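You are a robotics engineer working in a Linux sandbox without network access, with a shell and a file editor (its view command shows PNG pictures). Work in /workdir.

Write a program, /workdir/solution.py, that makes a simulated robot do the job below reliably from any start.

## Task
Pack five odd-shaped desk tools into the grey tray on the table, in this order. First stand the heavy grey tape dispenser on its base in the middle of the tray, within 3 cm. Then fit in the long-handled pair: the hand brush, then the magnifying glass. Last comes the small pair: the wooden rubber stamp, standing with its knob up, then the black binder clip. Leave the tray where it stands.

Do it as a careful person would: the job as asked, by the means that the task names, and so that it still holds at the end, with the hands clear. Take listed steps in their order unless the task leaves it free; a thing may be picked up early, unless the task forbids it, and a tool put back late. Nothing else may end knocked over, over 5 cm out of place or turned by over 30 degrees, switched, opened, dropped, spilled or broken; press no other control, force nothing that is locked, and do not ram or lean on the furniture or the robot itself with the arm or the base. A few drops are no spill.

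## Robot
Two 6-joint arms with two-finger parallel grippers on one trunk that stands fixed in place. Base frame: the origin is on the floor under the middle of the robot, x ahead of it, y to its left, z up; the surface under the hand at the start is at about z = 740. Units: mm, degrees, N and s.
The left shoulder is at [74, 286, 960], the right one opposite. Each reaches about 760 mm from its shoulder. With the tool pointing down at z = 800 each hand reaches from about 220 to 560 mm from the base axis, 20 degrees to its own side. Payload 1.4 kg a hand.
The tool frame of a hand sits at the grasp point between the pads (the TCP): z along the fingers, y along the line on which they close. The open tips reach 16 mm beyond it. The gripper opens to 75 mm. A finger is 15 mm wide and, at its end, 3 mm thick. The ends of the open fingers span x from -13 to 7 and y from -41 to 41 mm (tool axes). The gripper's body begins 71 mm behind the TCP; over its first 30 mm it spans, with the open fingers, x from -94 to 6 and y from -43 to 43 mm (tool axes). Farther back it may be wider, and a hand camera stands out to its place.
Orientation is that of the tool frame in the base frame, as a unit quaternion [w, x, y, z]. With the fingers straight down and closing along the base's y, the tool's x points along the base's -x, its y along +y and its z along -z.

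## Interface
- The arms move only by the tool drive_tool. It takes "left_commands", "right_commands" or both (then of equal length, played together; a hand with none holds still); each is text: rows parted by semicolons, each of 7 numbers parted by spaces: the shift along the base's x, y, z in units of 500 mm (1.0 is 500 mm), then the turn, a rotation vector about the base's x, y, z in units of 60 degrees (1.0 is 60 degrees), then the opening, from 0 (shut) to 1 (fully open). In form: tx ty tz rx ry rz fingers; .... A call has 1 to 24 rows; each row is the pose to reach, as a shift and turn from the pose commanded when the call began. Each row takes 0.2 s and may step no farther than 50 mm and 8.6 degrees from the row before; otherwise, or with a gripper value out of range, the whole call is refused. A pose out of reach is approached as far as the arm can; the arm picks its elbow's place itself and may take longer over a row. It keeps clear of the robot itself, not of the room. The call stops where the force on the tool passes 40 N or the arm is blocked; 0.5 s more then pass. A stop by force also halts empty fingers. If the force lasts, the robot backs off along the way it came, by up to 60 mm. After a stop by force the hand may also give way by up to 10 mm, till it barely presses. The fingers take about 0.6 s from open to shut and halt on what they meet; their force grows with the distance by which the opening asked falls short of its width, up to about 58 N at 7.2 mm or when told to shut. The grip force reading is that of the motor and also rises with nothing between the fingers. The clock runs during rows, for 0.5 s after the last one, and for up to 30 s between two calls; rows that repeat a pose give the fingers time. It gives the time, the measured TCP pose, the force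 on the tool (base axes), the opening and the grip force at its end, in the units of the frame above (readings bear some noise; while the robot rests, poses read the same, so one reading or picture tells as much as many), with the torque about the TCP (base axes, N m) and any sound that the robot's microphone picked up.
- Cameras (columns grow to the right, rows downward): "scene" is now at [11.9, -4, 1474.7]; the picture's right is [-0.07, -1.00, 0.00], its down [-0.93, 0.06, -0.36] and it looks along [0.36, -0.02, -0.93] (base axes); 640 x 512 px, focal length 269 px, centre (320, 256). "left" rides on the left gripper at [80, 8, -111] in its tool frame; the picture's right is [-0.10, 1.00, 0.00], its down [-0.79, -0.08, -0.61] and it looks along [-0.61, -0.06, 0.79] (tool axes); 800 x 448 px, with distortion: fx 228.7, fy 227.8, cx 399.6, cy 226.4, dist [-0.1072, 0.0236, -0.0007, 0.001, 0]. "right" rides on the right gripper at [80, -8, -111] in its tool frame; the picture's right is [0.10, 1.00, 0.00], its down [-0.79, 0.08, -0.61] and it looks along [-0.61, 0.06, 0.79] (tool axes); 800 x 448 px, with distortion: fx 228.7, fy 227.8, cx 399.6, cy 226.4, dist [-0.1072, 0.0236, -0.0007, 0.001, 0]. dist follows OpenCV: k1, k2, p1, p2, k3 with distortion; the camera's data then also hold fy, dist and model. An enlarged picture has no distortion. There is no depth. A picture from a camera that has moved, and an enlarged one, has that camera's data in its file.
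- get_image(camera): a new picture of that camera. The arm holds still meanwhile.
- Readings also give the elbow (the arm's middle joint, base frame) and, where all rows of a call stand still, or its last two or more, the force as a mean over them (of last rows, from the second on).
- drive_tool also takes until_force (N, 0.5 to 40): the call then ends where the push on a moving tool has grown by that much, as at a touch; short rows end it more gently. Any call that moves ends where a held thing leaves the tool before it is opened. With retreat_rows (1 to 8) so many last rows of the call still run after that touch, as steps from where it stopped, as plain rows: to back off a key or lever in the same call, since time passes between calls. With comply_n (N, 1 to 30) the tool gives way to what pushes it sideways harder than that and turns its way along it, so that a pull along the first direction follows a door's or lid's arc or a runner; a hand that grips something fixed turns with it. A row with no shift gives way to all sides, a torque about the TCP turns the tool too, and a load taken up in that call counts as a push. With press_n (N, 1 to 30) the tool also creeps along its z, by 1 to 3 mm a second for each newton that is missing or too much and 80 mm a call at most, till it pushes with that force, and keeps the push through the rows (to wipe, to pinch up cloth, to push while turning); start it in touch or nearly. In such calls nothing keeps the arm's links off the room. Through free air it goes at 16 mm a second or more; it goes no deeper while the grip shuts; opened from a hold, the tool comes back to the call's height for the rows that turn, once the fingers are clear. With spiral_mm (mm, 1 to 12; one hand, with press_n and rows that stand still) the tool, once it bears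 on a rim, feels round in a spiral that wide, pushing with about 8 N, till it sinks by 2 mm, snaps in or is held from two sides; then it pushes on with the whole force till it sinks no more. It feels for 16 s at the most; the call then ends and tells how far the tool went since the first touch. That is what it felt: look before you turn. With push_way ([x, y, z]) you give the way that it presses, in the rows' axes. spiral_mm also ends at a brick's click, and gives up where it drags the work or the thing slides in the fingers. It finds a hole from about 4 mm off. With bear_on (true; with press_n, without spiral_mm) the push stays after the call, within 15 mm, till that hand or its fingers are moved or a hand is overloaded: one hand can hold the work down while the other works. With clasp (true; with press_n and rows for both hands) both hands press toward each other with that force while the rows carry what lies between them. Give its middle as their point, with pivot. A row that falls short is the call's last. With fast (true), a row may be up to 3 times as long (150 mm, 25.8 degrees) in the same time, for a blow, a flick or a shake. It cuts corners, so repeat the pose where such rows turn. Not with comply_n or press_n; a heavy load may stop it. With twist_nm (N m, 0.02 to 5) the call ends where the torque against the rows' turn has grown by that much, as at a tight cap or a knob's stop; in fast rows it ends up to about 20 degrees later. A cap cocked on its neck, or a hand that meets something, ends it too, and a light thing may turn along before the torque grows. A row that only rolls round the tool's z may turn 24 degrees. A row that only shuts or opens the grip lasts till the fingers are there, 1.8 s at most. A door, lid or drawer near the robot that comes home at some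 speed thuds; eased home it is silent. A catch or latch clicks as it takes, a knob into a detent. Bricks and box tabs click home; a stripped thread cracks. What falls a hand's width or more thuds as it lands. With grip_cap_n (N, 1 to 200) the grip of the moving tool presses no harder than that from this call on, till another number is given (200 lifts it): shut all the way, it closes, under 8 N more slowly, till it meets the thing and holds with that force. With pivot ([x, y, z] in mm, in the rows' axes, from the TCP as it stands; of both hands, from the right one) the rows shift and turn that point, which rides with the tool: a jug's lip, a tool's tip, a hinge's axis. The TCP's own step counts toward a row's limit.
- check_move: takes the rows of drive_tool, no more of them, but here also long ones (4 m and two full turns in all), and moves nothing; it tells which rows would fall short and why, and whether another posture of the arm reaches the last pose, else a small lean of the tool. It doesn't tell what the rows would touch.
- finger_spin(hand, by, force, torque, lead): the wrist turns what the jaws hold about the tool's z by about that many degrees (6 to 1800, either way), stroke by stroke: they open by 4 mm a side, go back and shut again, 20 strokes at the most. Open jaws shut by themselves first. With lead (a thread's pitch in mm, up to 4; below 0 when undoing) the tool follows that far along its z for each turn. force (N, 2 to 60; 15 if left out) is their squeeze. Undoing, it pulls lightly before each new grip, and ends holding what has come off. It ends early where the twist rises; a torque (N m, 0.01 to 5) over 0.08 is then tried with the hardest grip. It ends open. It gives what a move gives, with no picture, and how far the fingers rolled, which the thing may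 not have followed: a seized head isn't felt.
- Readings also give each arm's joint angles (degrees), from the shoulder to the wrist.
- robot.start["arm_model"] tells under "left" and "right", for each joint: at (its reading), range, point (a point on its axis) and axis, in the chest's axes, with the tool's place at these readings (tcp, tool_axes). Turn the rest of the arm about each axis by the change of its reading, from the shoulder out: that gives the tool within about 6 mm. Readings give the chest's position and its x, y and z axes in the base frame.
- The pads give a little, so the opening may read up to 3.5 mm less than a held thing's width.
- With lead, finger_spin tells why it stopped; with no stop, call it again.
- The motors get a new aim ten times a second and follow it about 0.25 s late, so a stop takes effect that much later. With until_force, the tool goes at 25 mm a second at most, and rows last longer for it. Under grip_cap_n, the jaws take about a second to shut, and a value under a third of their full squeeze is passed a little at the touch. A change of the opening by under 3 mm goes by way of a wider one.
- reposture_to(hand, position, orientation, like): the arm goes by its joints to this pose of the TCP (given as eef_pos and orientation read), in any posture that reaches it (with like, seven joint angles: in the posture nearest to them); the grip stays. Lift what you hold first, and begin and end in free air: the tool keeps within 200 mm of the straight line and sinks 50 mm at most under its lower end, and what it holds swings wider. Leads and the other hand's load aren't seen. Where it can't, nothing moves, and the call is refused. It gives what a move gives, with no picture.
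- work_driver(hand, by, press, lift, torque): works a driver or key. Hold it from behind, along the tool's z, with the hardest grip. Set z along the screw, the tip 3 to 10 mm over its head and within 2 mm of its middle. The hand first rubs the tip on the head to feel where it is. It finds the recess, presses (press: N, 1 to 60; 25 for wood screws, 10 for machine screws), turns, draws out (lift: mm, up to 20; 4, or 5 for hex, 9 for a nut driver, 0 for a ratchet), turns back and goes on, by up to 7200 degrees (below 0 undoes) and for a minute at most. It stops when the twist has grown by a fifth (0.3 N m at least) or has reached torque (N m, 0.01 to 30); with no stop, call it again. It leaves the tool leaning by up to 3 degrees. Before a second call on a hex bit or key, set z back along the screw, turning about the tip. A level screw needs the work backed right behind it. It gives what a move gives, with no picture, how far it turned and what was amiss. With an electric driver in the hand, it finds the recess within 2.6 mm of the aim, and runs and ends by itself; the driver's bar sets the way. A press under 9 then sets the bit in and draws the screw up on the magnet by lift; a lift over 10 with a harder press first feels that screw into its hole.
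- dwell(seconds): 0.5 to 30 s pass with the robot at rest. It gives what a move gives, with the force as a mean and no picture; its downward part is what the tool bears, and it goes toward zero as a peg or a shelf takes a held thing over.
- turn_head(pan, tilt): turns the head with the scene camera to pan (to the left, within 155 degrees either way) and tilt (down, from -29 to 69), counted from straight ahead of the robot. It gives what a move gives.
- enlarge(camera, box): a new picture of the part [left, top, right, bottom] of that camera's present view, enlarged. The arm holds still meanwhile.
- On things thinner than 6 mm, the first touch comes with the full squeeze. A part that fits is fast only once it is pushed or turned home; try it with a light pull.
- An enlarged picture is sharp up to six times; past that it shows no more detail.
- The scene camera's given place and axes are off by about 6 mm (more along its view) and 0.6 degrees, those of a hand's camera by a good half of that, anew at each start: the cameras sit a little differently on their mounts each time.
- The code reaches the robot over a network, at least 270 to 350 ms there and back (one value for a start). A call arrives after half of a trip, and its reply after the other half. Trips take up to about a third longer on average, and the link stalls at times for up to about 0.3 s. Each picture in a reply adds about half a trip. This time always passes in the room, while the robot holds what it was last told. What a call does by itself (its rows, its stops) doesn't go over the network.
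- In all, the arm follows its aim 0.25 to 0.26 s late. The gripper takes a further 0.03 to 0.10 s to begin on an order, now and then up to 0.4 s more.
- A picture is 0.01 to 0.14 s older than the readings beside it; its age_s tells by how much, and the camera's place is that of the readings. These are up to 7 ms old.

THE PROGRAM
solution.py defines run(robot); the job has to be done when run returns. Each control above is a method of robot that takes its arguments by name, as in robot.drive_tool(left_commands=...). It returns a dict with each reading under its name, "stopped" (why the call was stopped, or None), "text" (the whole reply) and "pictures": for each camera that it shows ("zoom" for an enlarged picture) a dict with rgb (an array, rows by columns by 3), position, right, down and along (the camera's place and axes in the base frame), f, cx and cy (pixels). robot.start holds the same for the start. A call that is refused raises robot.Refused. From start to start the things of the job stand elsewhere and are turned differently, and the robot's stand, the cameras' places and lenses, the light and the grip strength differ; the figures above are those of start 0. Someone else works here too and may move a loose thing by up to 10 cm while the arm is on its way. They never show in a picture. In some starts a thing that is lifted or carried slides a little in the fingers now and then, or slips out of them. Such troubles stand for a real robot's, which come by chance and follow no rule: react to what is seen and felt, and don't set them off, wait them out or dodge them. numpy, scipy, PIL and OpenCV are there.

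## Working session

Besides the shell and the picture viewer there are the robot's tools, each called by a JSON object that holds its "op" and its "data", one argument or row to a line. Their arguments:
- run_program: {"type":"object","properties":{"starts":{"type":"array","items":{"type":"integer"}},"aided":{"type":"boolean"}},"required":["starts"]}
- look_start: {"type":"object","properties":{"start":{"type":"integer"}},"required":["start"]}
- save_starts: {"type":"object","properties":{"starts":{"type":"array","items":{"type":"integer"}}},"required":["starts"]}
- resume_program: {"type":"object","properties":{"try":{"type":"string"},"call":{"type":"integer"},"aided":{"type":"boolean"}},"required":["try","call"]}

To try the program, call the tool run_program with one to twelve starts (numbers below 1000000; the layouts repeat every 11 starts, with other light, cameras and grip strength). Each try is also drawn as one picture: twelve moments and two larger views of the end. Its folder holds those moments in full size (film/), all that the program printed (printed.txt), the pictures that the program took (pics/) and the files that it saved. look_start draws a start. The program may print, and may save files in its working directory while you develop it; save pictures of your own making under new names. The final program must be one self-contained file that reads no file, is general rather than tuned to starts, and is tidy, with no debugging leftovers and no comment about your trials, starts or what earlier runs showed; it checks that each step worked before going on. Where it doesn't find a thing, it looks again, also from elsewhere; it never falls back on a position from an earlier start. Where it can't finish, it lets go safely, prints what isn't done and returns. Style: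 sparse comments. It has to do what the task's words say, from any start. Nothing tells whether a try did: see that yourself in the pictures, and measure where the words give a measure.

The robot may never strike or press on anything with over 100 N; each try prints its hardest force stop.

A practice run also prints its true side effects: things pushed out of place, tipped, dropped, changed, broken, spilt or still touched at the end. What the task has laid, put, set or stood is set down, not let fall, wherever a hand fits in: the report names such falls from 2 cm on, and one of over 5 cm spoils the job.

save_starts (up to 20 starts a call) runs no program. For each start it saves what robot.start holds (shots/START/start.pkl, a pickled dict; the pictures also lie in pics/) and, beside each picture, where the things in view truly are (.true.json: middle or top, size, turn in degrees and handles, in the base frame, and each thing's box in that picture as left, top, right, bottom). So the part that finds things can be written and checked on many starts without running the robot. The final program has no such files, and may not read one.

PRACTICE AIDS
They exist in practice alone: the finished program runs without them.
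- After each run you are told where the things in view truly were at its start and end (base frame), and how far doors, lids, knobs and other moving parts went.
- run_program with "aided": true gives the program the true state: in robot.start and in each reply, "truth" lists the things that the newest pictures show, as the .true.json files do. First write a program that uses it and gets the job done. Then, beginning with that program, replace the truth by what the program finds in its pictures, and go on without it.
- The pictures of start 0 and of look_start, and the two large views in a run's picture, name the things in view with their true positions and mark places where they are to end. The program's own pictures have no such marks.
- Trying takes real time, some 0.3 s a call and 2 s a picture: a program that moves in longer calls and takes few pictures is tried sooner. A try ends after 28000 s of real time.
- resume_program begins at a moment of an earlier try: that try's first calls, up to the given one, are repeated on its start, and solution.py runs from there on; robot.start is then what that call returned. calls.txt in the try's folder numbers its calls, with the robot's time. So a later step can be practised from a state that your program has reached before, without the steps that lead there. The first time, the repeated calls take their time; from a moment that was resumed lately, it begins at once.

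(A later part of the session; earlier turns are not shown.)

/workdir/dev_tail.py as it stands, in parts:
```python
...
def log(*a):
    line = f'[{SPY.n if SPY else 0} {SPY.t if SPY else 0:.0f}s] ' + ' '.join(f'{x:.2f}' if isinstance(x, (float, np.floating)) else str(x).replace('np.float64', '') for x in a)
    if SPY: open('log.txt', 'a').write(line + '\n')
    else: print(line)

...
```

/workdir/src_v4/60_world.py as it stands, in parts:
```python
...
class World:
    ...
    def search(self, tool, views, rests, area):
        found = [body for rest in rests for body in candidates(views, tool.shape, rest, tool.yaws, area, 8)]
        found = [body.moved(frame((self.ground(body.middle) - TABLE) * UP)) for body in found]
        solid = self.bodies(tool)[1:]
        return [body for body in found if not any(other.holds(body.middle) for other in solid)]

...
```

{"op": "run_program", "data": {
  "starts": [88,89,90,91,92,93],
  "aided": true
}}

```text
start 88: the program ran to its end; ended at 1188 s after 423 calls; force stops 0; side effects: binder clip on the floor; binder clip was dropped, not set down; picture: runs/023_start88/film.png
truly, at the start (base frame, mm): tape dispenser middle [431.0, -403.0, 776.0], turned -90.0 degrees; letter tray top [410.0, -33.0, 744.0], turned -90.0 degrees; hand brush middle [388.0, 145.0, 779.0], turned 0.0 degrees; magnifying glass middle [466.0, 290.0, 749.0], turned 71.0 degrees; rubber stamp middle [338.0, -398.0, 779.0], turned -66.0 degrees; binder clip middle [327.0, -212.0, 748.0], turned 108.0 degrees; letter tray middle [410.0, -33.0, 772.0], turned -90.0 degrees; left box latch middle [684.0, -163.0, 876.0], turned to 120.0 degrees (shut 0.0, open 120.0); storage box middle [684.0, -348.0, 822.0], turned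 -90.0 degrees; pink notebook cover middle [654.0, 87.0, 785.0], turned to -0.0 degrees (shut 0.0, open 185.0); lilac notebook cover middle [700.0, -101.0, 778.0], turned to -0.0 degrees (shut 0.0, open 185.0); pink notebook middle [654.0, 89.0, 771.0], turned 4.0 degrees; lilac notebook middle [702.0, -100.0, 764.0], turned -111.0 degrees
truly, at the end (base frame, mm): tape dispenser middle [423.0, -44.0, 780.0], turned -15.0 degrees; letter tray top [408.0, -33.0, 744.0], turned -93.0 degrees; hand brush middle [370.0, 138.0, 758.0], turned -4.0 degrees; magnifying glass middle [293.0, -20.0, 753.0], turned 72.0 degrees; rubber stamp middle [414.0, 35.0, 783.0], turned -18.0 degrees; binder clip middle [-446.0, -475.0, 8.0], turned -38.0 degrees
truly, parts that move: left box latch turns from 0 (shut) to 120 (open) degrees: 120 at the start, 120 to 120 on the way, 120 at the end; pink notebook cover turns from 0 (shut) to 185 (open) degrees: -0 at the start, -0 to -0 on the way, -0 at the end; lilac notebook cover turns from 0 (shut) to 185 (open) degrees: -0 at the start, -0 to -0 on the way, -0 at the end; right box latch turns from 0 (shut) to 120 (open) degrees: 120 at the start, 120 to 120 on the way, 120 at the end; four-sticker case lid turns from 0 (shut) to 175 (open) degrees: -0 at the start, -0 to -0 on the way, -0 at the end; flowered notebook cover turns from 0 (shut) to 185 (open) degrees: -0 at the start, -0 to -0 on the way, -0 at the end; three-sticker case catch turns from 0 (shut) to 80 (open) degrees: -0 at the start, -0 to -0 on the way, -0 at the end
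the hand brush has slipped out
the fingers didn't close on the hand brush as they should
the hand brush isn't where it was
there is no way to take the hand brush and fit it in
there is no way to take the hand brush and fit it in
the rubber stamp has slipped out
the binder clip has slipped out
the binder clip isn't where it was
the binder clip isn't where it was
the binder clip isn't where it was
the right hand didn't finish its move (right hand out of reach, approached as far as the arm can)
the binder clip isn't where it was
the binder clip isn't where it was
Not done: hand brush, binder clip

start 89: the program ran to its end; ended at 898 s after 439 calls; force stops 0; side effects: none; picture: runs/023_start89/film.png
truly, at the start (base frame, mm): tape dispenser middle [515.0, -421.0, 776.0], turned -90.0 degrees; letter tray top [460.0, -33.0, 744.0], turned -90.0 degrees; hand brush middle [438.0, 124.0, 779.0], turned 0.0 degrees; magnifying glass middle [457.0, 347.0, 749.0], turned -31.0 degrees; rubber stamp middle [527.0, -297.0, 779.0], turned -60.0 degrees; binder clip middle [462.0, -203.0, 748.0], turned -143.0 degrees; letter tray middle [460.0, -33.0, 772.0], turned -90.0 degrees; pink notebook cover middle [704.0, 87.0, 785.0], turned to -0.0 degrees (shut 0.0, open 185.0); pink notebook middle [704.0, 89.0, 771.0], turned 4.0 degrees
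truly, at the end (base frame, mm): tape dispenser middle [473.0, -44.0, 780.0], turned -12.0 degrees; letter tray top [460.0, -33.0, 744.0], turned -90.0 degrees; hand brush middle [475.0, 32.0, 762.0], turned 13.0 degrees; magnifying glass middle [339.0, -56.0, 753.0], turned -74.0 degrees; rubber stamp middle [573.0, -97.0, 783.0], turned -104.0 degrees; binder clip middle [425.0, -112.0, 769.0], turned -90.0 degrees
truly, parts that move: pink notebook cover turns from 0 (shut) to 185 (open) degrees: -0 at the start, -0 to -0 on the way, -0 at the end; right box latch turns from 0 (shut) to 120 (open) degrees: 120 at the start, 120 to 120 on the way, 120 at the end; left box latch turns from 0 (shut) to 120 (open) degrees: 120 at the start, 120 to 120 on the way, 120 at the end; lilac notebook cover turns from 0 (shut) to 185 (open) degrees: -0 at the start, -0 to -0 on the way, -0 at the end; four-sticker case lid turns from 0 (shut) to 175 (open) degrees: -0 at the start, -0 to -0 on the way, -0 at the end; flowered notebook cover turns from 0 (shut) to 185 (open) degrees: -0 at the start, -0 to -0 on the way, -0 at the end; three-sticker case catch turns from 0 (shut) to 80 (open) degrees: -0 at the start, -0 to -0 on the way, -0 at the end
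the hand brush has slipped out
something is in the way of the hand brush
something is in the way of the hand brush
something is in the way of the hand brush
something is in the way of the hand brush
no place was found for the hand brush as it is held
the rubber stamp has slipped out
the binder clip has slipped out
the fingers didn't close on the binder clip as they should
the fingers didn't close on the binder clip as they should
All five tools are packed.

start 90: the program ran to its end; ended at 1049 s after 493 calls; force stops 0; side effects: binder clip on the floor; binder clip was dropped, not set down; picture: runs/023_start90/film.png
truly, at the start (base frame, mm): tape dispenser middle [419.0, -373.0, 776.0], turned -90.0 degrees; letter tray top [366.0, 13.0, 744.0], turned -89.0 degrees; hand brush middle [338.0, 195.0, 779.0], turned 0.0 degrees; magnifying glass middle [342.0, 314.0, 749.0], turned 156.0 degrees; rubber stamp middle [338.0, -274.0, 779.0], turned -144.0 degrees; binder clip middle [300.0, -180.0, 748.0], turned -49.0 degrees; letter tray middle [366.0, 13.0, 772.0], turned -89.0 degrees; left box latch middle [634.0, -113.0, 876.0], turned to 120.0 degrees (shut 0.0, open 120.0); storage box middle [634.0, -298.0, 822.0], turned -90.0 degrees; lilac notebook cover middle [650.0, -51.0, 778.0], turned to -0.0 degrees (shut 0.0, open 185.0); lilac notebook middle [652.0, -50.0, 764.0], turned -111.0 degrees; pink notebook cover middle [604.0, 137.0, 785.0], turned to -0.0 degrees (shut 0.0, open 185.0); pink notebook middle [604.0, 139.0, 771.0], turned 4.0 degrees
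truly, at the end (base frame, mm): tape dispenser middle [377.0, 1.0, 780.0], turned -11.0 degrees; letter tray top [366.0, 12.0, 744.0], turned -89.0 degrees; hand brush middle [324.0, 183.0, 758.0], turned -2.0 degrees; magnifying glass middle [252.0, 16.0, 753.0], turned 82.0 degrees; rubber stamp middle [321.0, -52.0, 783.0], turned 166.0 degrees; binder clip middle [-89.0, -222.0, 45.0], turned -21.0 degrees; right box latch middle [634.0, -483.0, 876.0], turned to 120.0 degrees (shut 0.0, open 120.0)
truly, parts that move: left box latch turns from 0 (shut) to 120 (open) degrees: 120 at the start, 120 to 120 on the way, 120 at the end; lilac notebook cover turns from 0 (shut) to 185 (open) degrees: -0 at the start, -0 to -0 on the way, -0 at the end; pink notebook cover turns from 0 (shut) to 185 (open) degrees: -0 at the start, -0 to -0 on the way, -0 at the end; right box latch turns from 0 (shut) to 120 (open) degrees: 120 at the start, 120 to 120 on the way, 120 at the end; four-sticker case lid turns from 0 (shut) to 175 (open) degrees: -0 at the start, -0 to -0 on the way, -0 at the end; flowered notebook cover turns from 0 (shut) to 185 (open) degrees: -0 at the start, -0 to -0 on the way, -0 at the end
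the tape dispenser isn't where it was
the hand brush has slipped out
there is no way to take the hand brush and fit it in
there is no way to take the hand brush and fit it in
there is no way to take the hand brush and fit it in
there is no way to take the hand brush and fit it in
there is no way to take the hand brush and fit it in
there is no way to take the hand brush and fit it in
the rubber stamp has slipped out
the right hand didn't finish its move (right hand out of reach, approached as far as the arm can)
the right hand's camera doesn't show what was expected
the right hand's camera doesn't show what was expected
the right hand's camera doesn't show what was expected
the right hand's camera doesn't show what was expected
no place was found for the rubber stamp as it is held
the binder clip has slipped out
there is no way to take the binder clip and fit it in
there is no way to take the binder clip and fit it in
there is no way to take the binder clip and fit it in
there is no way to take the binder clip and fit it in
there is no way to take the binder clip and fit it in
there is no way to take the binder clip and fit it in
Not done: hand brush, binder clip

start 91: the program ran to its end; ended at 559 s after 291 calls; force stops 0; side effects: none; picture: runs/023_start91/film.png
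truly, at the start (base frame, mm): tape dispenser middle [442.0, -325.0, 776.0], turned -90.0 degrees; letter tray top [410.0, 17.0, 744.0], turned -90.0 degrees; hand brush middle [388.0, 195.0, 779.0], turned 0.0 degrees; magnifying glass middle [406.0, 420.0, 749.0], turned 19.0 degrees; rubber stamp middle [324.0, -313.0, 779.0], turned -130.0 degrees; binder clip middle [417.0, -166.0, 748.0], turned -127.0 degrees; letter tray middle [410.0, 17.0, 772.0], turned -90.0 degrees; pink notebook cover middle [654.0, 137.0, 785.0], turned to -0.0 degrees (shut 0.0, open 185.0); pink notebook middle [654.0, 139.0, 771.0], turned 4.0 degrees; lilac notebook cover middle [700.0, -51.0, 778.0], turned to -0.0 degrees (shut 0.0, open 185.0); storage box middle [684.0, -298.0, 822.0], turned -90.0 degrees; lilac notebook middle [702.0, -50.0, 764.0], turned -111.0 degrees
truly, at the end (base frame, mm): tape dispenser middle [420.0, 5.0, 780.0], turned -12.0 degrees; letter tray top [410.0, 17.0, 744.0], turned -90.0 degrees; hand brush middle [423.0, 84.0, 762.0], turned 13.0 degrees; magnifying glass middle [289.0, -5.0, 753.0], turned -75.0 degrees; rubber stamp middle [525.0, -45.0, 783.0], turned -104.0 degrees; binder clip middle [394.0, -62.0, 752.0], turned 0.0 degrees
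truly, parts that move: pink notebook cover turns from 0 (shut) to 185 (open) degrees: -0 at the start, -0 to -0 on the way, -0 at the end; lilac notebook cover turns from 0 (shut) to 185 (open) degrees: -0 at the start, -0 to -0 on the way, -0 at the end; right box latch turns from 0 (shut) to 120 (open) degrees: 120 at the start, 120 to 120 on the way, 120 at the end; left box latch turns from 0 (shut) to 120 (open) degrees: 120 at the start, 120 to 120 on the way, 120 at the end; four-sticker case lid turns from 0 (shut) to 175 (open) degrees: -0 at the start, -0 to -0 on the way, -0 at the end; flowered notebook cover turns from 0 (shut) to 185 (open) degrees: -0 at the start, -0 to -0 on the way, -0 at the end; white notebook cover turns from 0 (shut) to 185 (open) degrees: -0 at the start, -0 to -0 on the way, -0 at the end; three-sticker case catch turns from 0 (shut) to 80 (open) degrees: -0 at the start, -0 to -0 on the way, -0 at the end
the hand brush has slipped out
the hand brush isn't where it was
the binder clip has slipped out
All five tools are packed.

start 92: the program ran to its end; ended at 1335 s after 462 calls; force stops 0; side effects: none; picture: runs/023_start92/film.png
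truly, at the start (base frame, mm): tape dispenser middle [516.0, -362.0, 776.0], turned -90.0 degrees; letter tray top [410.0, 17.0, 744.0], turned -90.0 degrees; hand brush middle [388.0, 195.0, 779.0], turned 0.0 degrees; magnifying glass middle [466.0, 372.0, 749.0], turned 153.0 degrees; rubber stamp middle [348.0, -391.0, 779.0], turned 38.0 degrees; binder clip middle [400.0, -166.0, 748.0], turned 112.0 degrees; letter tray middle [410.0, 17.0, 772.0], turned -90.0 degrees; right box latch middle [684.0, -483.0, 876.0], turned to 120.0 degrees (shut 0.0, open 120.0)
truly, at the end (base frame, mm): tape dispenser middle [422.0, 6.0, 780.0], turned 168.0 degrees; letter tray top [410.0, 18.0, 744.0], turned -90.0 degrees; hand brush middle [382.0, 275.0, 770.0], turned 15.0 degrees; magnifying glass middle [357.0, -58.0, 753.0], turned 170.0 degrees; rubber stamp middle [479.0, 82.0, 783.0], turned 88.0 degrees; binder clip middle [301.0, 74.0, 752.0], turned -117.0 degrees
truly, parts that move: right box latch turns from 0 (shut) to 120 (open) degrees: 120 at the start, 120 to 120 on the way, 120 at the end; left box latch turns from 0 (shut) to 120 (open) degrees: 120 at the start, 120 to 120 on the way, 120 at the end; lilac notebook cover turns from 0 (shut) to 185 (open) degrees: -0 at the start, -0 to -0 on the way, -0 at the end; four-sticker case lid turns from 0 (shut) to 175 (open) degrees: -0 at the start, -0 to -0 on the way, -0 at the end; pink notebook cover turns from 0 (shut) to 185 (open) degrees: -0 at the start, -0 to -0 on the way, -0 at the end; flowered notebook cover turns from 0 (shut) to 185 (open) degrees: -0 at the start, -0 to -0 on the way, -0 at the end; three-sticker case catch turns from 0 (shut) to 80 (open) degrees: -0 at the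 start, -0 to -0 on the way, -0 at the end
the hand brush has slipped out
the fingers don't get down round the hand brush
the fingers don't get down round the hand brush
the hand brush isn't where it was
there is no way to take the hand brush and fit it in
the rubber stamp has slipped out
the rubber stamp isn't where it was
the binder clip has slipped out
there is no way to take the binder clip and fit it in
Not done: hand brush

start 93: the program ran to its end; ended at 1091 s after 400 calls; force stops 0; side effects: none; picture: runs/023_start93/film.png
truly, at the start (base frame, mm): tape dispenser middle [469.0, -364.0, 776.0], turned -90.0 degrees; letter tray top [360.0, 17.0, 744.0], turned -90.0 degrees; hand brush middle [339.0, 178.0, 779.0], turned -1.0 degrees; magnifying glass middle [368.0, 429.0, 749.0], turned 3.0 degrees; rubber stamp middle [311.0, -333.0, 779.0], turned -154.0 degrees; binder clip middle [386.0, -212.0, 748.0], turned -11.0 degrees; letter tray middle [360.0, 17.0, 772.0], turned -90.0 degrees; pink notebook cover middle [604.0, 137.0, 785.0], turned to -0.0 degrees (shut 0.0, open 185.0); pink notebook middle [604.0, 139.0, 771.0], turned 4.0 degrees; right box latch middle [634.0, -483.0, 876.0], turned to 120.0 degrees (shut 0.0, open 120.0); left box latch middle [634.0, -113.0, 876.0], turned to 120.0 degrees (shut 0.0, open 120.0)
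truly, at the end (base frame, mm): tape dispenser middle [373.0, 5.0, 780.0], turned -12.0 degrees; letter tray top [360.0, 18.0, 744.0], turned -90.0 degrees; hand brush middle [300.0, 205.0, 758.0], turned 2.0 degrees; magnifying glass middle [414.0, 81.0, 753.0], turned -6.0 degrees; rubber stamp middle [239.0, 87.0, 783.0], turned -85.0 degrees; binder clip middle [250.0, -53.0, 752.0], turned 134.0 degrees; right box latch middle [634.0, -483.0, 876.0], turned to 120.0 degrees (shut 0.0, open 120.0)
truly, parts that move: pink notebook cover turns from 0 (shut) to 185 (open) degrees: -0 at the start, -0 to -0 on the way, -0 at the end; right box latch turns from 0 (shut) to 120 (open) degrees: 120 at the start, 120 to 120 on the way, 120 at the end; left box latch turns from 0 (shut) to 120 (open) degrees: 120 at the start, 120 to 120 on the way, 120 at the end; lilac notebook cover turns from 0 (shut) to 185 (open) degrees: -0 at the start, -0 to -0 on the way, -0 at the end; four-sticker case lid turns from 0 (shut) to 175 (open) degrees: -0 at the start, -0 to -0 on the way, -0 at the end; flowered notebook cover turns from 0 (shut) to 185 (open) degrees: -0 at the start, -0 to -0 on the way, -0 at the end; three-sticker case catch turns from 0 (shut) to 80 (open) degrees: -0 at the start, -0 to -0 on the way, -0 at the end
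the hand brush has slipped out
there is no way to take the hand brush and fit it in
there is no way to take the hand brush and fit it in
there is no way to take the hand brush and fit it in
there is no way to take the hand brush and fit it in
the magnifying glass has slipped out
the rubber stamp has slipped out
the binder clip has slipped out
Not done: hand brush
```

```bash
cd /workdir; for s in 88 90 93; do echo == $s; grep " trouble \| find \| plan \| option \| grip \| left " runs/023_start$s/log.txt | grep -v "move\|observe" | cut -c1-200 | head -40; done
```

```text
== 88
[7 8s] find tape dispenser 0.85 [  20.4 -370.2   -0.2] yaw -90 tilt 0 | true [  21. -370.   36.] yaw -90 tilt 0
[9 8s] find hand brush 0.51 [-22.1 177.3  -0. ] yaw -0 tilt 0 | true [-22. 178.  39.] yaw 0 tilt 0
[10 8s] find magnifying glass 1.01 [ 55.9 322.7   0.5] yaw 71 tilt 0 | true [ 56. 323.   9.] yaw 71 tilt 0
[11 8s] find rubber stamp 0.93 [ -72.5 -365.4    0. ] yaw 114 tilt 0 | true [ -72. -365.   39.] yaw -66 tilt 0
[13 8s] find binder clip 0.75 [ -83.  -179.6   -0. ] yaw 107 tilt 0 | true [ -83. -179.    8.] yaw 108 tilt 0
[14 8s] mount left [ 1.7 -0.3  1.6 -0.1  0.   0.1] 0.67
[17 8s] option right (c0.4 p[ 424.8 -403.6  765.4] yaw-90 lean10 roll-0 open75 tilt0) (c1.3 p[416.5 -44.2 769.6] yaw-12 lean10 roll0 open75 tilt0)
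[19 8s] plan tape dispenser right (c0.4 p[ 424.8 -403.6  765.4] yaw-90 lean10 roll-0 open75 tilt0) 
[28 60s] grip 57.80 56.60
[51 90s] left [ 14.8 -10.4   4. ] yaw -12 tilt 0 | true [ 15. -10.  40.] yaw -12 tilt 0
[55 97s] option left (c1.5 p[405.3 145.6 797. ] yaw-0 lean20 roll-0 open50 tilt0) (c2.8 p[429.2  35.1 801.1] yaw-5 lean20 roll0 open58 tilt0)
[55 97s] option right (c4.7 p[340.6 146.  801.2] yaw-0 lean20 roll-0 open47 tilt8) (c6.6 p[364.8  41.1 805.2] yaw-5 lean20 roll0 open47 tilt0)
[57 97s] plan hand brush left (c1.5 p[405.3 145.6 797. ] yaw-0 lean20 roll-0 open50 tilt0) 
[66 115s] grip 35.70 32.40
[72 124s] trouble INJECTED hand brush
[73 126s] trouble the hand brush has slipped out
[83 133s] find hand brush 0.42 [ 76.2 188.8  24.8] yaw 177 tilt 96 | true [-39. 171.  18.] yaw -4 tilt 90
[85 165s] find hand brush 0.37 [  23.8 -128.7   24.8] yaw -180 tilt 96 | true [-39. 171.  18.] yaw -4 tilt 90
[89 190s] find hand brush 0.36 NONE
[93 217s] find hand brush 0.40 [-37.6 215.5  24.8] yaw -2 tilt 96 | true [-39. 171.  18.] yaw -4 tilt 90
[97 248s] find hand brush 0.36 NONE
[99 272s] option left (c2.6 p[507.8  94.7 765.4] yaw-3 lean21 roll6 open44 tilt0) (c10.5 p[417.3  29.8 769.4] yaw20 lean21 roll6 open36 tilt0)
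[101 272s] plan hand brush left (c2.6 p[507.8  94.7 765.4] yaw-3 lean21 roll6 open44 tilt0) 
[112 293s] grip 3.10 17.56
[113 295s] trouble the fingers didn't close on the hand brush as they should
[124 302s] find hand brush 0.39 [ 66.7 191.2  24.9] yaw 179 tilt 96 | true [-46.9 168.8  18. ] yaw -1 tilt 90
[126 339s] find hand brush 0.43 [-48.6 209.   24.8] yaw -1 tilt 96 | true [-46.9 168.8  18. ] yaw -1 tilt 90
[130 364s] find hand brush 0.36 NONE
[134 389s] find hand brush 0.41 [ 10.  185.9  24.9] yaw -1 tilt 96 | true [-46.9 168.8  18. ] yaw -1 tilt 90
[138 417s] find hand brush 0.36 NONE
[140 442s] option left (c4.8 p[506.3  92.2 765.3] yaw-4 lean21 roll6 open44 tilt0) (c13.3 p[425.1  20.5 769.4] yaw7 lean21 roll6 open30 tilt0)
[142 442s] plan hand brush left (c4.8 p[506.3  92.2 765.3] yaw-4 lean21 roll6 open44 tilt0) 
[144 447s] trouble the hand brush isn't where it was
[156 455s] find hand brush 0.38 [-51.4 210.4  24.8] yaw 1 tilt 96 | true [-46.9 168.8  18. ] yaw -1 tilt 90
[158 488s] find hand brush 0.37 [-60.7 208.9  24.8] yaw -0 tilt 96 | true [-46.9 168.8  18. ] yaw -1 tilt 90
[162 512s] find hand brush 0.36 NONE
[166 537s] find hand brush 0.38 [-24.   77.2  28.8] yaw 6 tilt 96 | true [-46.9 168.8  18. ] yaw -1 tilt 90
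[170 564s] find hand brush 0.36 NONE
[172 586s] trouble there is no way to take the hand brush and fit it in
[182 586s] find hand brush 0.38 [-51.  210.5  24.9] yaw 1 tilt 96 | true [-46.9 168.8  18. ] yaw -1 tilt 90
== 90
[7 7s] find tape dispenser 0.83 [  47.5 -385.8   -0.2] yaw -91 tilt 1 | true [  46.3 -386.9   36. ] yaw -91 tilt 0
[8 7s] find hand brush 0.71 [-24.9 183.9  -0.1] yaw -1 tilt 0 | true [-24.8 182.5  39. ] yaw -1 tilt 0
[9 7s] find magnifying glass 1.00 [-20.7 304.6   0.9] yaw 155 tilt 0 | true [-18.7 301.4   9. ] yaw 155 tilt 0
[10 7s] find rubber stamp 0.82 [ -32.  -286.4    0.1] yaw 35 tilt 0 | true [ -33.  -286.5   39. ] yaw -145 tilt 0
[12 7s] find binder clip 0.77 [ -68.8 -192.6    0. ] yaw -49 tilt 0 | true [ -69.4 -191.8    8. ] yaw -50 tilt 0
[13 7s] mount left [ 1.6  4.3  0.6 -0.1  0.  -0.1] 0.58
[16 7s] option right (c0.3 p[ 417.3 -374.3  765.4] yaw-89 lean10 roll-1 open75 tilt0) (c1.0 p[379.    0.1 769.6] yaw-12 lean10 roll0 open75 tilt0)
[18 7s] plan tape dispenser right (c0.3 p[ 417.3 -374.3  765.4] yaw-89 lean10 roll-1 open75 tilt0) 
[22 50s] trouble the tape dispenser isn't where it was
[28 59s] find tape dispenser 0.88 [ -27.2 -446.5   -0.2] yaw -89 tilt 0 | true [ -29.8 -446.5   36. ] yaw -89 tilt 0
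[28 59s] option right (c0.3 p[ 342.  -436.   765.4] yaw-88 lean10 roll-0 open75 tilt0) (c0.7 p[379.    0.1 769.6] yaw-12 lean10 roll0 open75 tilt0)
[30 59s] plan tape dispenser right (c0.3 p[ 342.  -436.   765.4] yaw-88 lean10 roll-0 open75 tilt0) 
[39 78s] grip 57.80 56.60
[64 111s] left [  9.9 -11.5   4. ] yaw -11 tilt 0 | true [ 10.8 -11.2  40. ] yaw -12 tilt 0
[69 118s] find rubber stamp 0.73 [ -46.7 -237.4   16.5] yaw -172 tilt 91 | true [ -54.4 -196.1   18. ] yaw -171 tilt 84
[69 118s] option left (c0.4 p[363.1 196.6 797.3] yaw-0 lean10 roll-0 open58 tilt0) (c1.2 p[391.3  79.6 801.6] yaw-5 lean10 roll0 open58 tilt0)
[69 118s] option right (c4.8 p[301.8 196.9 802.4] yaw180 lean20 roll0 open47 tilt-8) (c6.9 p[330.7  84.9 806.6] yaw170 lean20 roll0 open39 tilt0)
[71 118s] plan hand brush left (c0.4 p[363.1 196.6 797.3] yaw-0 lean10 roll-0 open58 tilt0) 
[80 137s] grip 35.60 32.40
[85 145s] trouble INJECTED hand brush
[86 147s] trouble the hand brush has slipped out
[95 153s] find hand brush 0.46 [-39.9 204.1  24.8] yaw -4 tilt 96 | true [-39.  171.7  18. ] yaw -3 tilt 90
[97 184s] find hand brush 0.36 NONE
[101 208s] find hand brush 0.36 NONE
[105 233s] find hand brush 0.50 [-42.5 205.5  24.9] yaw -2 tilt 96 | true [-39.  171.7  18. ] yaw -3 tilt 90
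[107 242s] trouble there is no way to take the hand brush and fit it in
[109 242s] trouble there is no way to take the hand brush and fit it in
[111 242s] trouble there is no way to take the hand brush and fit it in
[113 242s] trouble there is no way to take the hand brush and fit it in
[115 242s] trouble there is no way to take the hand brush and fit it in
[117 242s] trouble there is no way to take the hand brush and fit it in
[119 242s] option left (c0.1 p[347.1 314.6 759.3] yaw-24 lean1 roll1 open42 tilt0) (c1.6 p[251.6  19.8 762.7] yaw-100 lean0 roll0 open34 tilt0)
[121 242s] plan magnifying glass left (c0.1 p[347.1 314.6 759.3] yaw-24 lean1 roll1 open42 tilt0) 
[129 276s] grip 16.40 16.10
[150 302s] left [-114.7   11.7    4.6] yaw 81 tilt 0 | true [-113.9    6.    13. ] yaw 81 tilt 0
[155 309s] find magnifying glass 0.99 [-114.3    5.2    4.7] yaw 81 tilt 0 | true [-113.9    6.    13. ] yaw 81 tilt 0
[155 309s] option left (c11.5 p[ 311.9 -160.8  758.6] yaw-82 lean21 roll-0 open39 tilt0) (c13.7 p[282.8 332.1 758.9] yaw-15 lean21 roll0 open57 tilt0)
[155 309s] option right (c9.1 p[ 312.  -161.7  758.2] yaw-82 lean1 roll-0 open43 tilt0) (c10.9 p[ 279.8 -435.8  758.5] yaw0 lean1 roll0 open57 tilt0)
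[157 309s] plan rubber stamp right (c9.1 p[ 312.  -161.7  758.2] yaw-82 lean1 roll-0 open43 tilt0) tabletable
[166 333s] grip 29.20 30.85
== 93
[7 6s] find tape dispenser 0.77 [ 108.2 -381.9    0.1] yaw -90 tilt 0 | true [ 109. -381.   36.] yaw -90 tilt 0
[8 6s] find hand brush 0.64 [-20.1 161.3  -0.1] yaw -1 tilt 0 | true [-21. 161.  39.] yaw -1 tilt 0
[9 6s] find magnifying glass 0.92 [  7.9 412.    0.4] yaw 3 tilt 1 | true [  8. 412.   9.] yaw 3 tilt 0
[10 6s] find rubber stamp 0.83 [ -49.6 -351.1    0. ] yaw 25 tilt 0 | true [ -49. -350.   39.] yaw -154 tilt 0
[12 6s] find binder clip 0.76 [  25.5 -230.1   -0. ] yaw -11 tilt 0 | true [  26. -229.    8.] yaw -11 tilt 0
[13 6s] mount left [ 5.9 -0.7 -4.8  0.1 -0.  -0. ] 0.62
[16 6s] option right (c6.8 p[ 467.2 -358.8  765.6] yaw-89 lean10 roll-0 open69 tilt8) (c7.6 p[368.6   7.7 769.6] yaw-11 lean10 roll0 open75 tilt0)
[18 6s] plan tape dispenser right (c6.8 p[ 467.2 -358.8  765.6] yaw-89 lean10 roll-0 open69 tilt8) 
[27 59s] grip 57.90 56.60
[54 93s] left [ 11.9 -12.9   4. ] yaw -12 tilt 0 | true [ 13. -13.  40.] yaw -12 tilt 0
[58 100s] option left (c4.3 p[356.1 182.2 802.3] yaw0 lean10 roll-0 open44 tilt0) (c5.1 p[379.8  87.3 806.5] yaw-4 lean10 roll0 open58 tilt0)
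[58 100s] option right (c7.2 p[296.  182.1 802.1] yaw-180 lean10 roll0 open33 tilt-8) (c9.2 p[320.4  92.3 806.3] yaw171 lean10 roll0 open47 tilt0)
[60 100s] plan hand brush left (c4.3 p[356.1 182.2 802.3] yaw0 lean10 roll-0 open44 tilt0) 
[68 117s] grip 35.50 32.40
[73 126s] trouble INJECTED hand brush
[74 127s] trouble the hand brush has slipped out
[87 133s] find hand brush 0.36 NONE
[88 133s] find magnifying glass 0.92 [  7.8 411.9   0.5] yaw 3 tilt 1 | true [  8. 411.   9.] yaw 3 tilt 0
[90 167s] find hand brush 0.36 NONE
[94 190s] find hand brush 0.36 NONE
[98 213s] find hand brush 0.41 [-58.5 150.4  24.8] yaw 0 tilt 96 | true [-60. 187.  18.] yaw 2 tilt 90
[102 240s] find hand brush 0.46 [-80.9 154.8  -0. ] yaw 178 tilt 0 | true [-60. 187.  18.] yaw 2 tilt 90
[104 268s] option left (c2.4 p[255.4 229.6 765.4] yaw1 lean21 roll-6 open43 tilt0) (c8.9 p[335.6  99.4 769.4] yaw11 lean21 roll-6 open29 tilt0)
[105 268s] barred left [255.4 229.6 765.4] left hand would fall short: row 4 (row 4: the arm would meet the robot's body; short by 45.0 mm and 0.0 degrees; no clear posture reaches the last pose from 
[105 268s] trouble there is no way to take the hand brush and fit it in
[113 268s] find hand brush 0.36 NONE
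[115 302s] find hand brush 0.36 NONE
[119 325s] find hand brush 0.36 NONE
[123 350s] find hand brush 0.41 [-57.3 150.2  24.8] yaw 1 tilt 96 | true [-60. 187.  18.] yaw 2 tilt 90
[127 377s] find hand brush 0.43 [-58.  149.8  24.8] yaw 1 tilt 96 | true [-60. 187.  18.] yaw 2 tilt 90
[129 399s] trouble there is no way to take the hand brush and fit it in
[138 399s] find hand brush 0.36 NONE
[140 433s] find hand brush 0.36 NONE
[144 454s] find hand brush 0.36 NONE
[148 477s] find hand brush 0.39 [-59.1 150.2  24.9] yaw 0 tilt 96 | true [-60. 187.  18.] yaw 2 tilt 90
[152 503s] find hand brush 0.42 [-71.7 154.9  -0. ] yaw 179 tilt 0 | true [-60. 187.  18.] yaw 2 tilt 90
[154 526s] trouble there is no way to take the hand brush and fit it in
[163 526s] find hand brush 0.36 NONE
[165 557s] find hand brush 0.36 NONE
[169 579s] find hand brush 0.36 NONE
```

View /workdir/runs/023_start93/film.png

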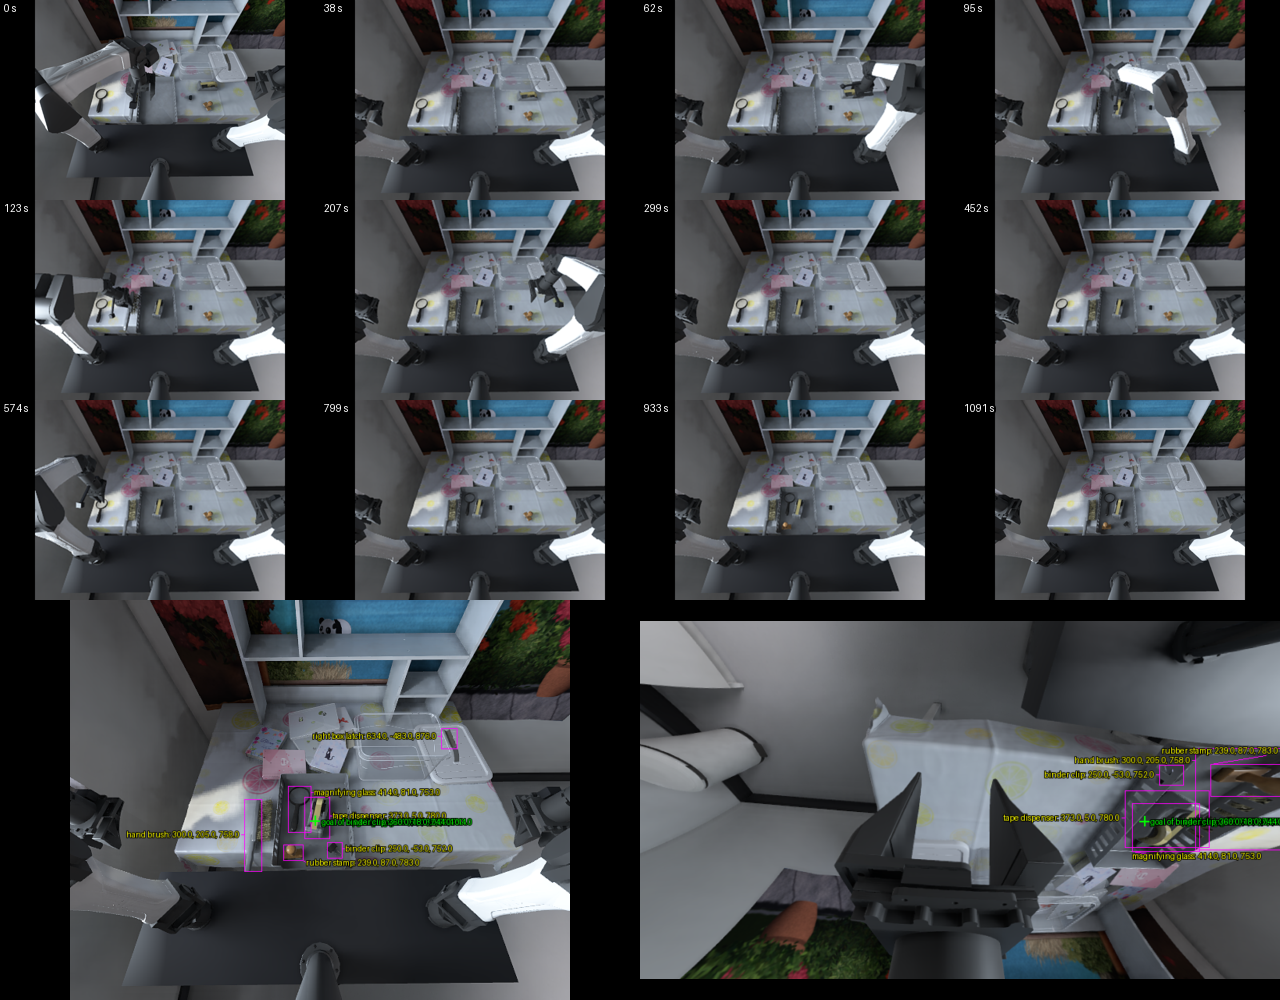

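```bash
cd /workdir; sed -n '/^\[22 /,/^\[69 /p' runs/023_start90/log.txt | grep -v " error \| settled " | cut -c1-210; ls runs/023_start90/film runs/023_start90/o0[2-6]*.jpg
```

```text
[22 50s] observe right [-1.3 -1.  -0.2 -0.6  0.1 -0.2] 0.11 ta:0.06/937 ru:0.63/92
[22 50s] target 0.07 0.66
[22 50s] trouble the tape dispenser isn't where it was
[24 55s] move r [ 416.6 -373.5  855.7] left [-0.6 -0.4 -0. ] [-0.2  0.   0.2] sag [-0.1 -0.1 -0.  -0.  -0.   0. ]
[24 55s] route [0.0]
[25 59s] move r [ 199.9 -519.9  960. ] left [-0.6 -0.4 -0.3] [ 0.1  0.2 -0.1] sag [-0.2  0.1 -0.1  0.1  0.1 -0. ]
[27 59s] tray 0.42
[27 59s] unmoved tape dispenser 0.04 0.00 False 5.34 [  48.3 -384.2   -0.3] yaw -91 tilt 0 | true [ -29.8 -446.5   36. ] yaw -89 tilt 0
[27 59s] unmoved hand brush 0.46 0.76 False 2.66 [-25.8 184.1  -0.1] yaw -1 tilt 0 | true [-24.8 182.5  39. ] yaw -1 tilt 0
[27 59s] unmoved magnifying glass 0.68 0.99 False 1.33 [-20.9 305.5   0.9] yaw 155 tilt 0 | true [-18.7 301.4   9. ] yaw 155 tilt 0
[27 59s] unmoved rubber stamp 0.47 0.82 False 2.02 [ -32.1 -284.5    0. ] yaw 35 tilt 0 | true [ -33.  -286.5   39. ] yaw -145 tilt 0
[27 59s] unmoved binder clip 0.31 0.99 False 1.18 [ -67.9 -192.9    0. ] yaw -49 tilt 0 | true [ -69.4 -191.8    8. ] yaw -50 tilt 0
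[28 59s] find tape dispenser 0.88 [ -27.2 -446.5   -0.2] yaw -89 tilt 0 | true [ -29.8 -446.5   36. ] yaw -89 tilt 0
[28 59s] option right (c0.3 p[ 342.  -436.   765.4] yaw-88 lean10 roll-0 open75 tilt0) (c0.7 p[379.    0.1 769.6] yaw-12 lean10 roll0 open75 tilt0)
[30 59s] plan tape dispenser right (c0.3 p[ 342.  -436.   765.4] yaw-88 lean10 roll-0 open75 tilt0) 
[30 59s] route [0.0]
[31 67s] move r [ 342.  -436.   865.4] left [0.1 0.4 1.6] [-0.  -0.1  0.2] sag [-0.1 -0.1 -0.2  0.4  0.1 -0.1]
[32 67s] observe right [ 1.1 -0.2 -1.   0.   0.3  0. ] 0.45 ta:0.45/980
[32 67s] target 0.73 0.16
[33 70s] move r [ 342.3 -436.   839.5] left [ 1.3  2.6 -0.6] [-0.  -0.1  0.3] sag [ 0.  -0.3 -0.   0.1  0.1 -0.2]
[34 70s] observe right [-0.4 -0.5  0.1 -0.1  0.1 -0. ] 0.48 ta:0.48/940
[34 70s] target 0.76 0.53
[35 73s] move r [ 341.8 -436.7  795.4] left [ 1.8  1.2 -0. ] [-0.1 -0.3 -0.2] sag [ 0.  -0.3 -0.1 -0.1  0.1 -0. ]
[36 74s] move r [ 341.8 -436.7  777.4] left [-0.7  0.3 -1. ] [0.2 0.2 0.1] sag [-0.1 -0.1 -0.1  0.  -0.  -0.2]
[37 76s] move r [ 341.8 -436.7  765.4] left [ 0.3  0.2 -0.4] [-0.1  0.2 -0.1] sag [ 0.1  0.1 -0.3  0.2  0.2  0. ]
[37 76s] at grasp [-0.2 -0.3 -0.4] [-0.2  0.1 -0.1]
[39 78s] grip 57.80 56.60
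[41 81s] move r [ 341.8 -436.7  865.4] left [ 7.9 -0.2  9. ] [-0.5 -1.7 -0.1] sag [-0.  -1.3 -1.1  0.3 -0.6 -0. ]
[42 82s] move r [ 341.8 -436.7  865.4] left [ 1.4 -0.5  0.8] [-0.1 -0.3  0.1] sag [-0.  -1.3 -1.2  0.2 -0.6 -0.1]
[43 84s] route [0.0]
[44 88s] move r [379.2   0.1 870. ] left [ 0.4 -0.3  2.3] [-0.2 -0.   0. ] sag [-0.1 -1.3 -1.6  0.7 -0.5 -0.2]
[45 88s] held 0.10 445.11 [ -1.   -0.4  19.   -0.5 -11.8  -0.1] 0.41
[45 88s] observe right [-2.2  5.5  5.5  0.3  0.9 -0.4] 0.30 ha:0.25/569 ma:0.58/246 ru:0.04/420 bi:0.31/287
[45 88s] end 0 (c1.5 p[379.    0.6 789. ] yaw-12 lean2 roll-0 open75 tilt0) [ 11. -12.   4.] -11.66
[47 92s] move r [379.    0.6 873. ] left [-6.1  0.7  0.9] [ 0.4  1.3 -0.3] sag [-0.1 -1.8 -0.8  1.1 -1.7  0.2]
[48 93s] move r [379.    0.6 873. ] left [-0.5 -1.2  1.5] [0.2 0.2 0.3] sag [-0.3 -2.1 -0.5  1.1 -1.9 -0.3]
[49 94s] move r [379.    0.6 845. ] left [-2.5  0.4 -2. ] [-0.5  0.6 -0.2] sag [-0.  -1.6 -0.9  1.7 -1.9  0.1]
[50 95s] move r [379.    0.6 821. ] left [ 1.8 -0.2  0.5] [ 0.2 -0.2  0.1] sag [-0.2 -1.6 -1.   1.6 -1.9 -0.1]
[51 95s] held 0.39 481.16 [ 3.4  0.2 11.4 -0.5 11.5  0.2] 0.52
[51 95s] observe right [-2.7  1.   0.5 -0.3  0.5  0.1] 0.32 ha:0.25/523 ma:0.65/167 ru:0.04/352 bi:0.34/191
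[52 98s] move r [380.4   0.4 814.9] left [3.9 1.8 3. ] [ 0.1 -1.5 -0.1] sag [-0.1 -2.  -1.1  1.1 -1.  -0. ]
[53 99s] move r [380.4   0.4 814.9] left [2.2 1.  2.4] [ 0.1 -0.8  0.1] sag [ 0.  -2.3 -1.2  0.8 -0.6 -0.1]
[54 100s] move r [380.4   0.4 814.9] left [-0.4 -0.3 -0.8] [-0.   0.1 -0. ] sag [-0.  -2.3 -1.   0.7 -0.6 -0.1]
[55 101s] move r [380.4   0.4 810.9] left [-1.1 -1.4 -2.2] [-0.2  0.3 -0.2] sag [-0.1 -2.2 -0.8  0.6 -0.7  0. ]
[56 102s] move r [380.4   0.4 806.9] left [ 0.3  1.2 -1.5] [-0.1 -0.   0.1] sag [ 0.1 -1.7 -1.2  0.7 -0.5  0.1]
[57 103s] move r [380.4   0.4 802.9] left [1.3 0.5 0.6] [0.4 0.  0.2] sag [-0.1 -1.8 -1.2  0.4 -0.9 -0.3]
[58 104s] move r [380.4   0.4 798.9] left [-0.5  0.7 -3.3] [-0.1 -0.1 -0.3] sag [ 0.  -1.4 -1.   0.  -0.8  0.1]
[59 105s] move r [380.4   0.4 794.9] left [ 0.5 -0.9 -6.1] [-0.1 -0.1 -0.4] sag [-0.1 -0.9 -0.5 -1.  -0.6  0.4]
[59 105s] down 0.10 [ 0.7  0.8 -0.2]
[61 108s] sprang [0.5 0.1 0.6] [ 10.4 -11.5   4. ] yaw -12 tilt 0 | true [ 10.8 -11.2  40. ] yaw -12 tilt 0
[62 110s] move r [380.3   0.9 826.7] left [0.6 0.4 0.2] [ 0.2 -0.3 -0.1] sag [ 0.1 -0.5  0.4 -0.5  0.  -0.1]
[63 111s] move r [380.3   0.9 901.7] left [-1.2  0.6 -0.8] [-0.2  0.2 -0.1] sag [ 0.2 -0.2  0.2 -0.2  0.   0.2]
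[64 111s] observe right [ 3.6 -0.6 -0.6 -0.  -0.2 -0.1] 0.34 ta:0.48/1027 ha:0.29/577 ma:0.53/488 ru:0.02/394 bi:0.26/296
[64 111s] left [  9.9 -11.5   4. ] yaw -11 tilt 0 | true [ 10.8 -11.2  40. ] yaw -12 tilt 0
[65 114s] route [0.0]
[66 118s] move r [ 199.9 -519.9  960. ] left [ 0.3 -0.6 -0.6] [ 0.3 -0.  -0.3] sag [-0.   0.1 -0.4  0.2 -0.   0.3]
[68 118s] tray 0.42
[68 118s] unmoved tape dispenser 0.52 0.94 False 1.29 [  9.9 -11.5   4. ] yaw -11 tilt 0 | true [ 10.8 -11.2  40. ] yaw -12 tilt 0
[68 118s] unmoved hand brush 0.46 0.75 False 4.29 [-24.3 184.6  -0.2] yaw 1 tilt 0 | true [-24.8 182.5  39. ] yaw -1 tilt 0
[68 118s] unmoved magnifying glass 0.67 0.99 False 1.12 [-21.5 304.1   0.9] yaw 156 tilt 0 | true [-18.7 301.4   9. ] yaw 155 tilt 0
[68 118s] unmoved rubber stamp 0.03 0.00 False 4.53 [ -31.9 -286.4    0. ] yaw 35 tilt 0 | true [ -54.4 -196.1   18. ] yaw -171 tilt 84
[68 118s] unmoved binder clip 0.28 0.99 False 2.11 [ -68.6 -190.8   -0. ] yaw -49 tilt 0 | true [ -70.4 -191.8    8. ] yaw -50 tilt 0
[69 118s] find rubber stamp 0.73 [ -46.7 -237.4   16.5] yaw -172 tilt 91 | true [ -54.4 -196.1   18. ] yaw -171 tilt 84
runs/023_start90/o020.jpg
runs/023_start90/o022.jpg
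runs/023_start90/o032.jpg
runs/023_start90/o034.jpg
runs/023_start90/o045.jpg
runs/023_start90/o051.jpg
runs/023_start90/o064.jpg

runs/023_start90/film:
00_0s.png
01_38s.png
02_67s.png
03_100s.png
04_144s.png
05_242s.png
06_302s.png
07_430s.png
08_611s.png
09_811s.png
10_901s.png
11_1049s.png
```

```bash
cd /workdir; cat > s1.py <<'EOF'
import glob,re,numpy as np
n=0
for d in sorted(glob.glob('runs/0[12]*_start*')):
    try: L=open(d+'/log.txt').read().splitlines()
    except: continue
    cur=None; acc=[]
    def flush():
        global n
        if cur and acc:
            n+=1
            tot=np.sum([a for a,ok in acc if ok] or [np.zeros(6)],0)
            if np.linalg.norm(tot[:3])>6 or np.linalg.norm(tot[3:])>8: print(d[5:],cur,[ (list(a[[0,2,4]]),ok) for a,ok in acc][:4])
    for l in L:
        m=re.search(r'\] plan (\w+ \w+)',l)
        if m: flush(); cur=m.group(1); acc=[]
        m=re.search(r'\] held ([\d.]+) ([\d.]+) \[(.*)\] ([\d.]+)',l)
        if m:
            s,ln,b=float(m.group(1)),float(m.group(2)),float(m.group(4))
            acc.append((np.array(m.group(3).split(),float), b>max(s+.08,.4) and ln>60))
    flush()
print(n)
EOF
python s1.py | sed 's/np.float64//g; s/[()]//g'
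```

```text
017_start61 tape dispenser [[2.1, 8.0, -1.7], True, [-0.0, -0.1, 0.1], False]
022_start78 magnifying glass [[-0.7, -0.7, 5.1], True, [0.4, 1.9, 3.0], True]
022_start83 tape dispenser [[2.6, 5.2, -8.4], True, [0.9, 3.2, -2.1], True, [0.1, -1.5, -0.4], False]
023_start90 tape dispenser [[-1.0, 19.0, -11.8], True, [3.4, 11.4, 11.5], True]
200
```

```bash
cd /workdir; python -c "
import cv2,numpy as np
d='runs/023_start90/'
ims=[cv2.imread(d+n) for n in ('i040.jpg','o045.jpg','o051.jpg')]
print([i.shape for i in ims])
ims=[cv2.resize(i,(800,448)) for i in ims]
cv2.imwrite('v/a.png',np.vstack(ims))"
```

```text
[(448, 800, 3), (448, 800, 3), (448, 800, 3)]
```

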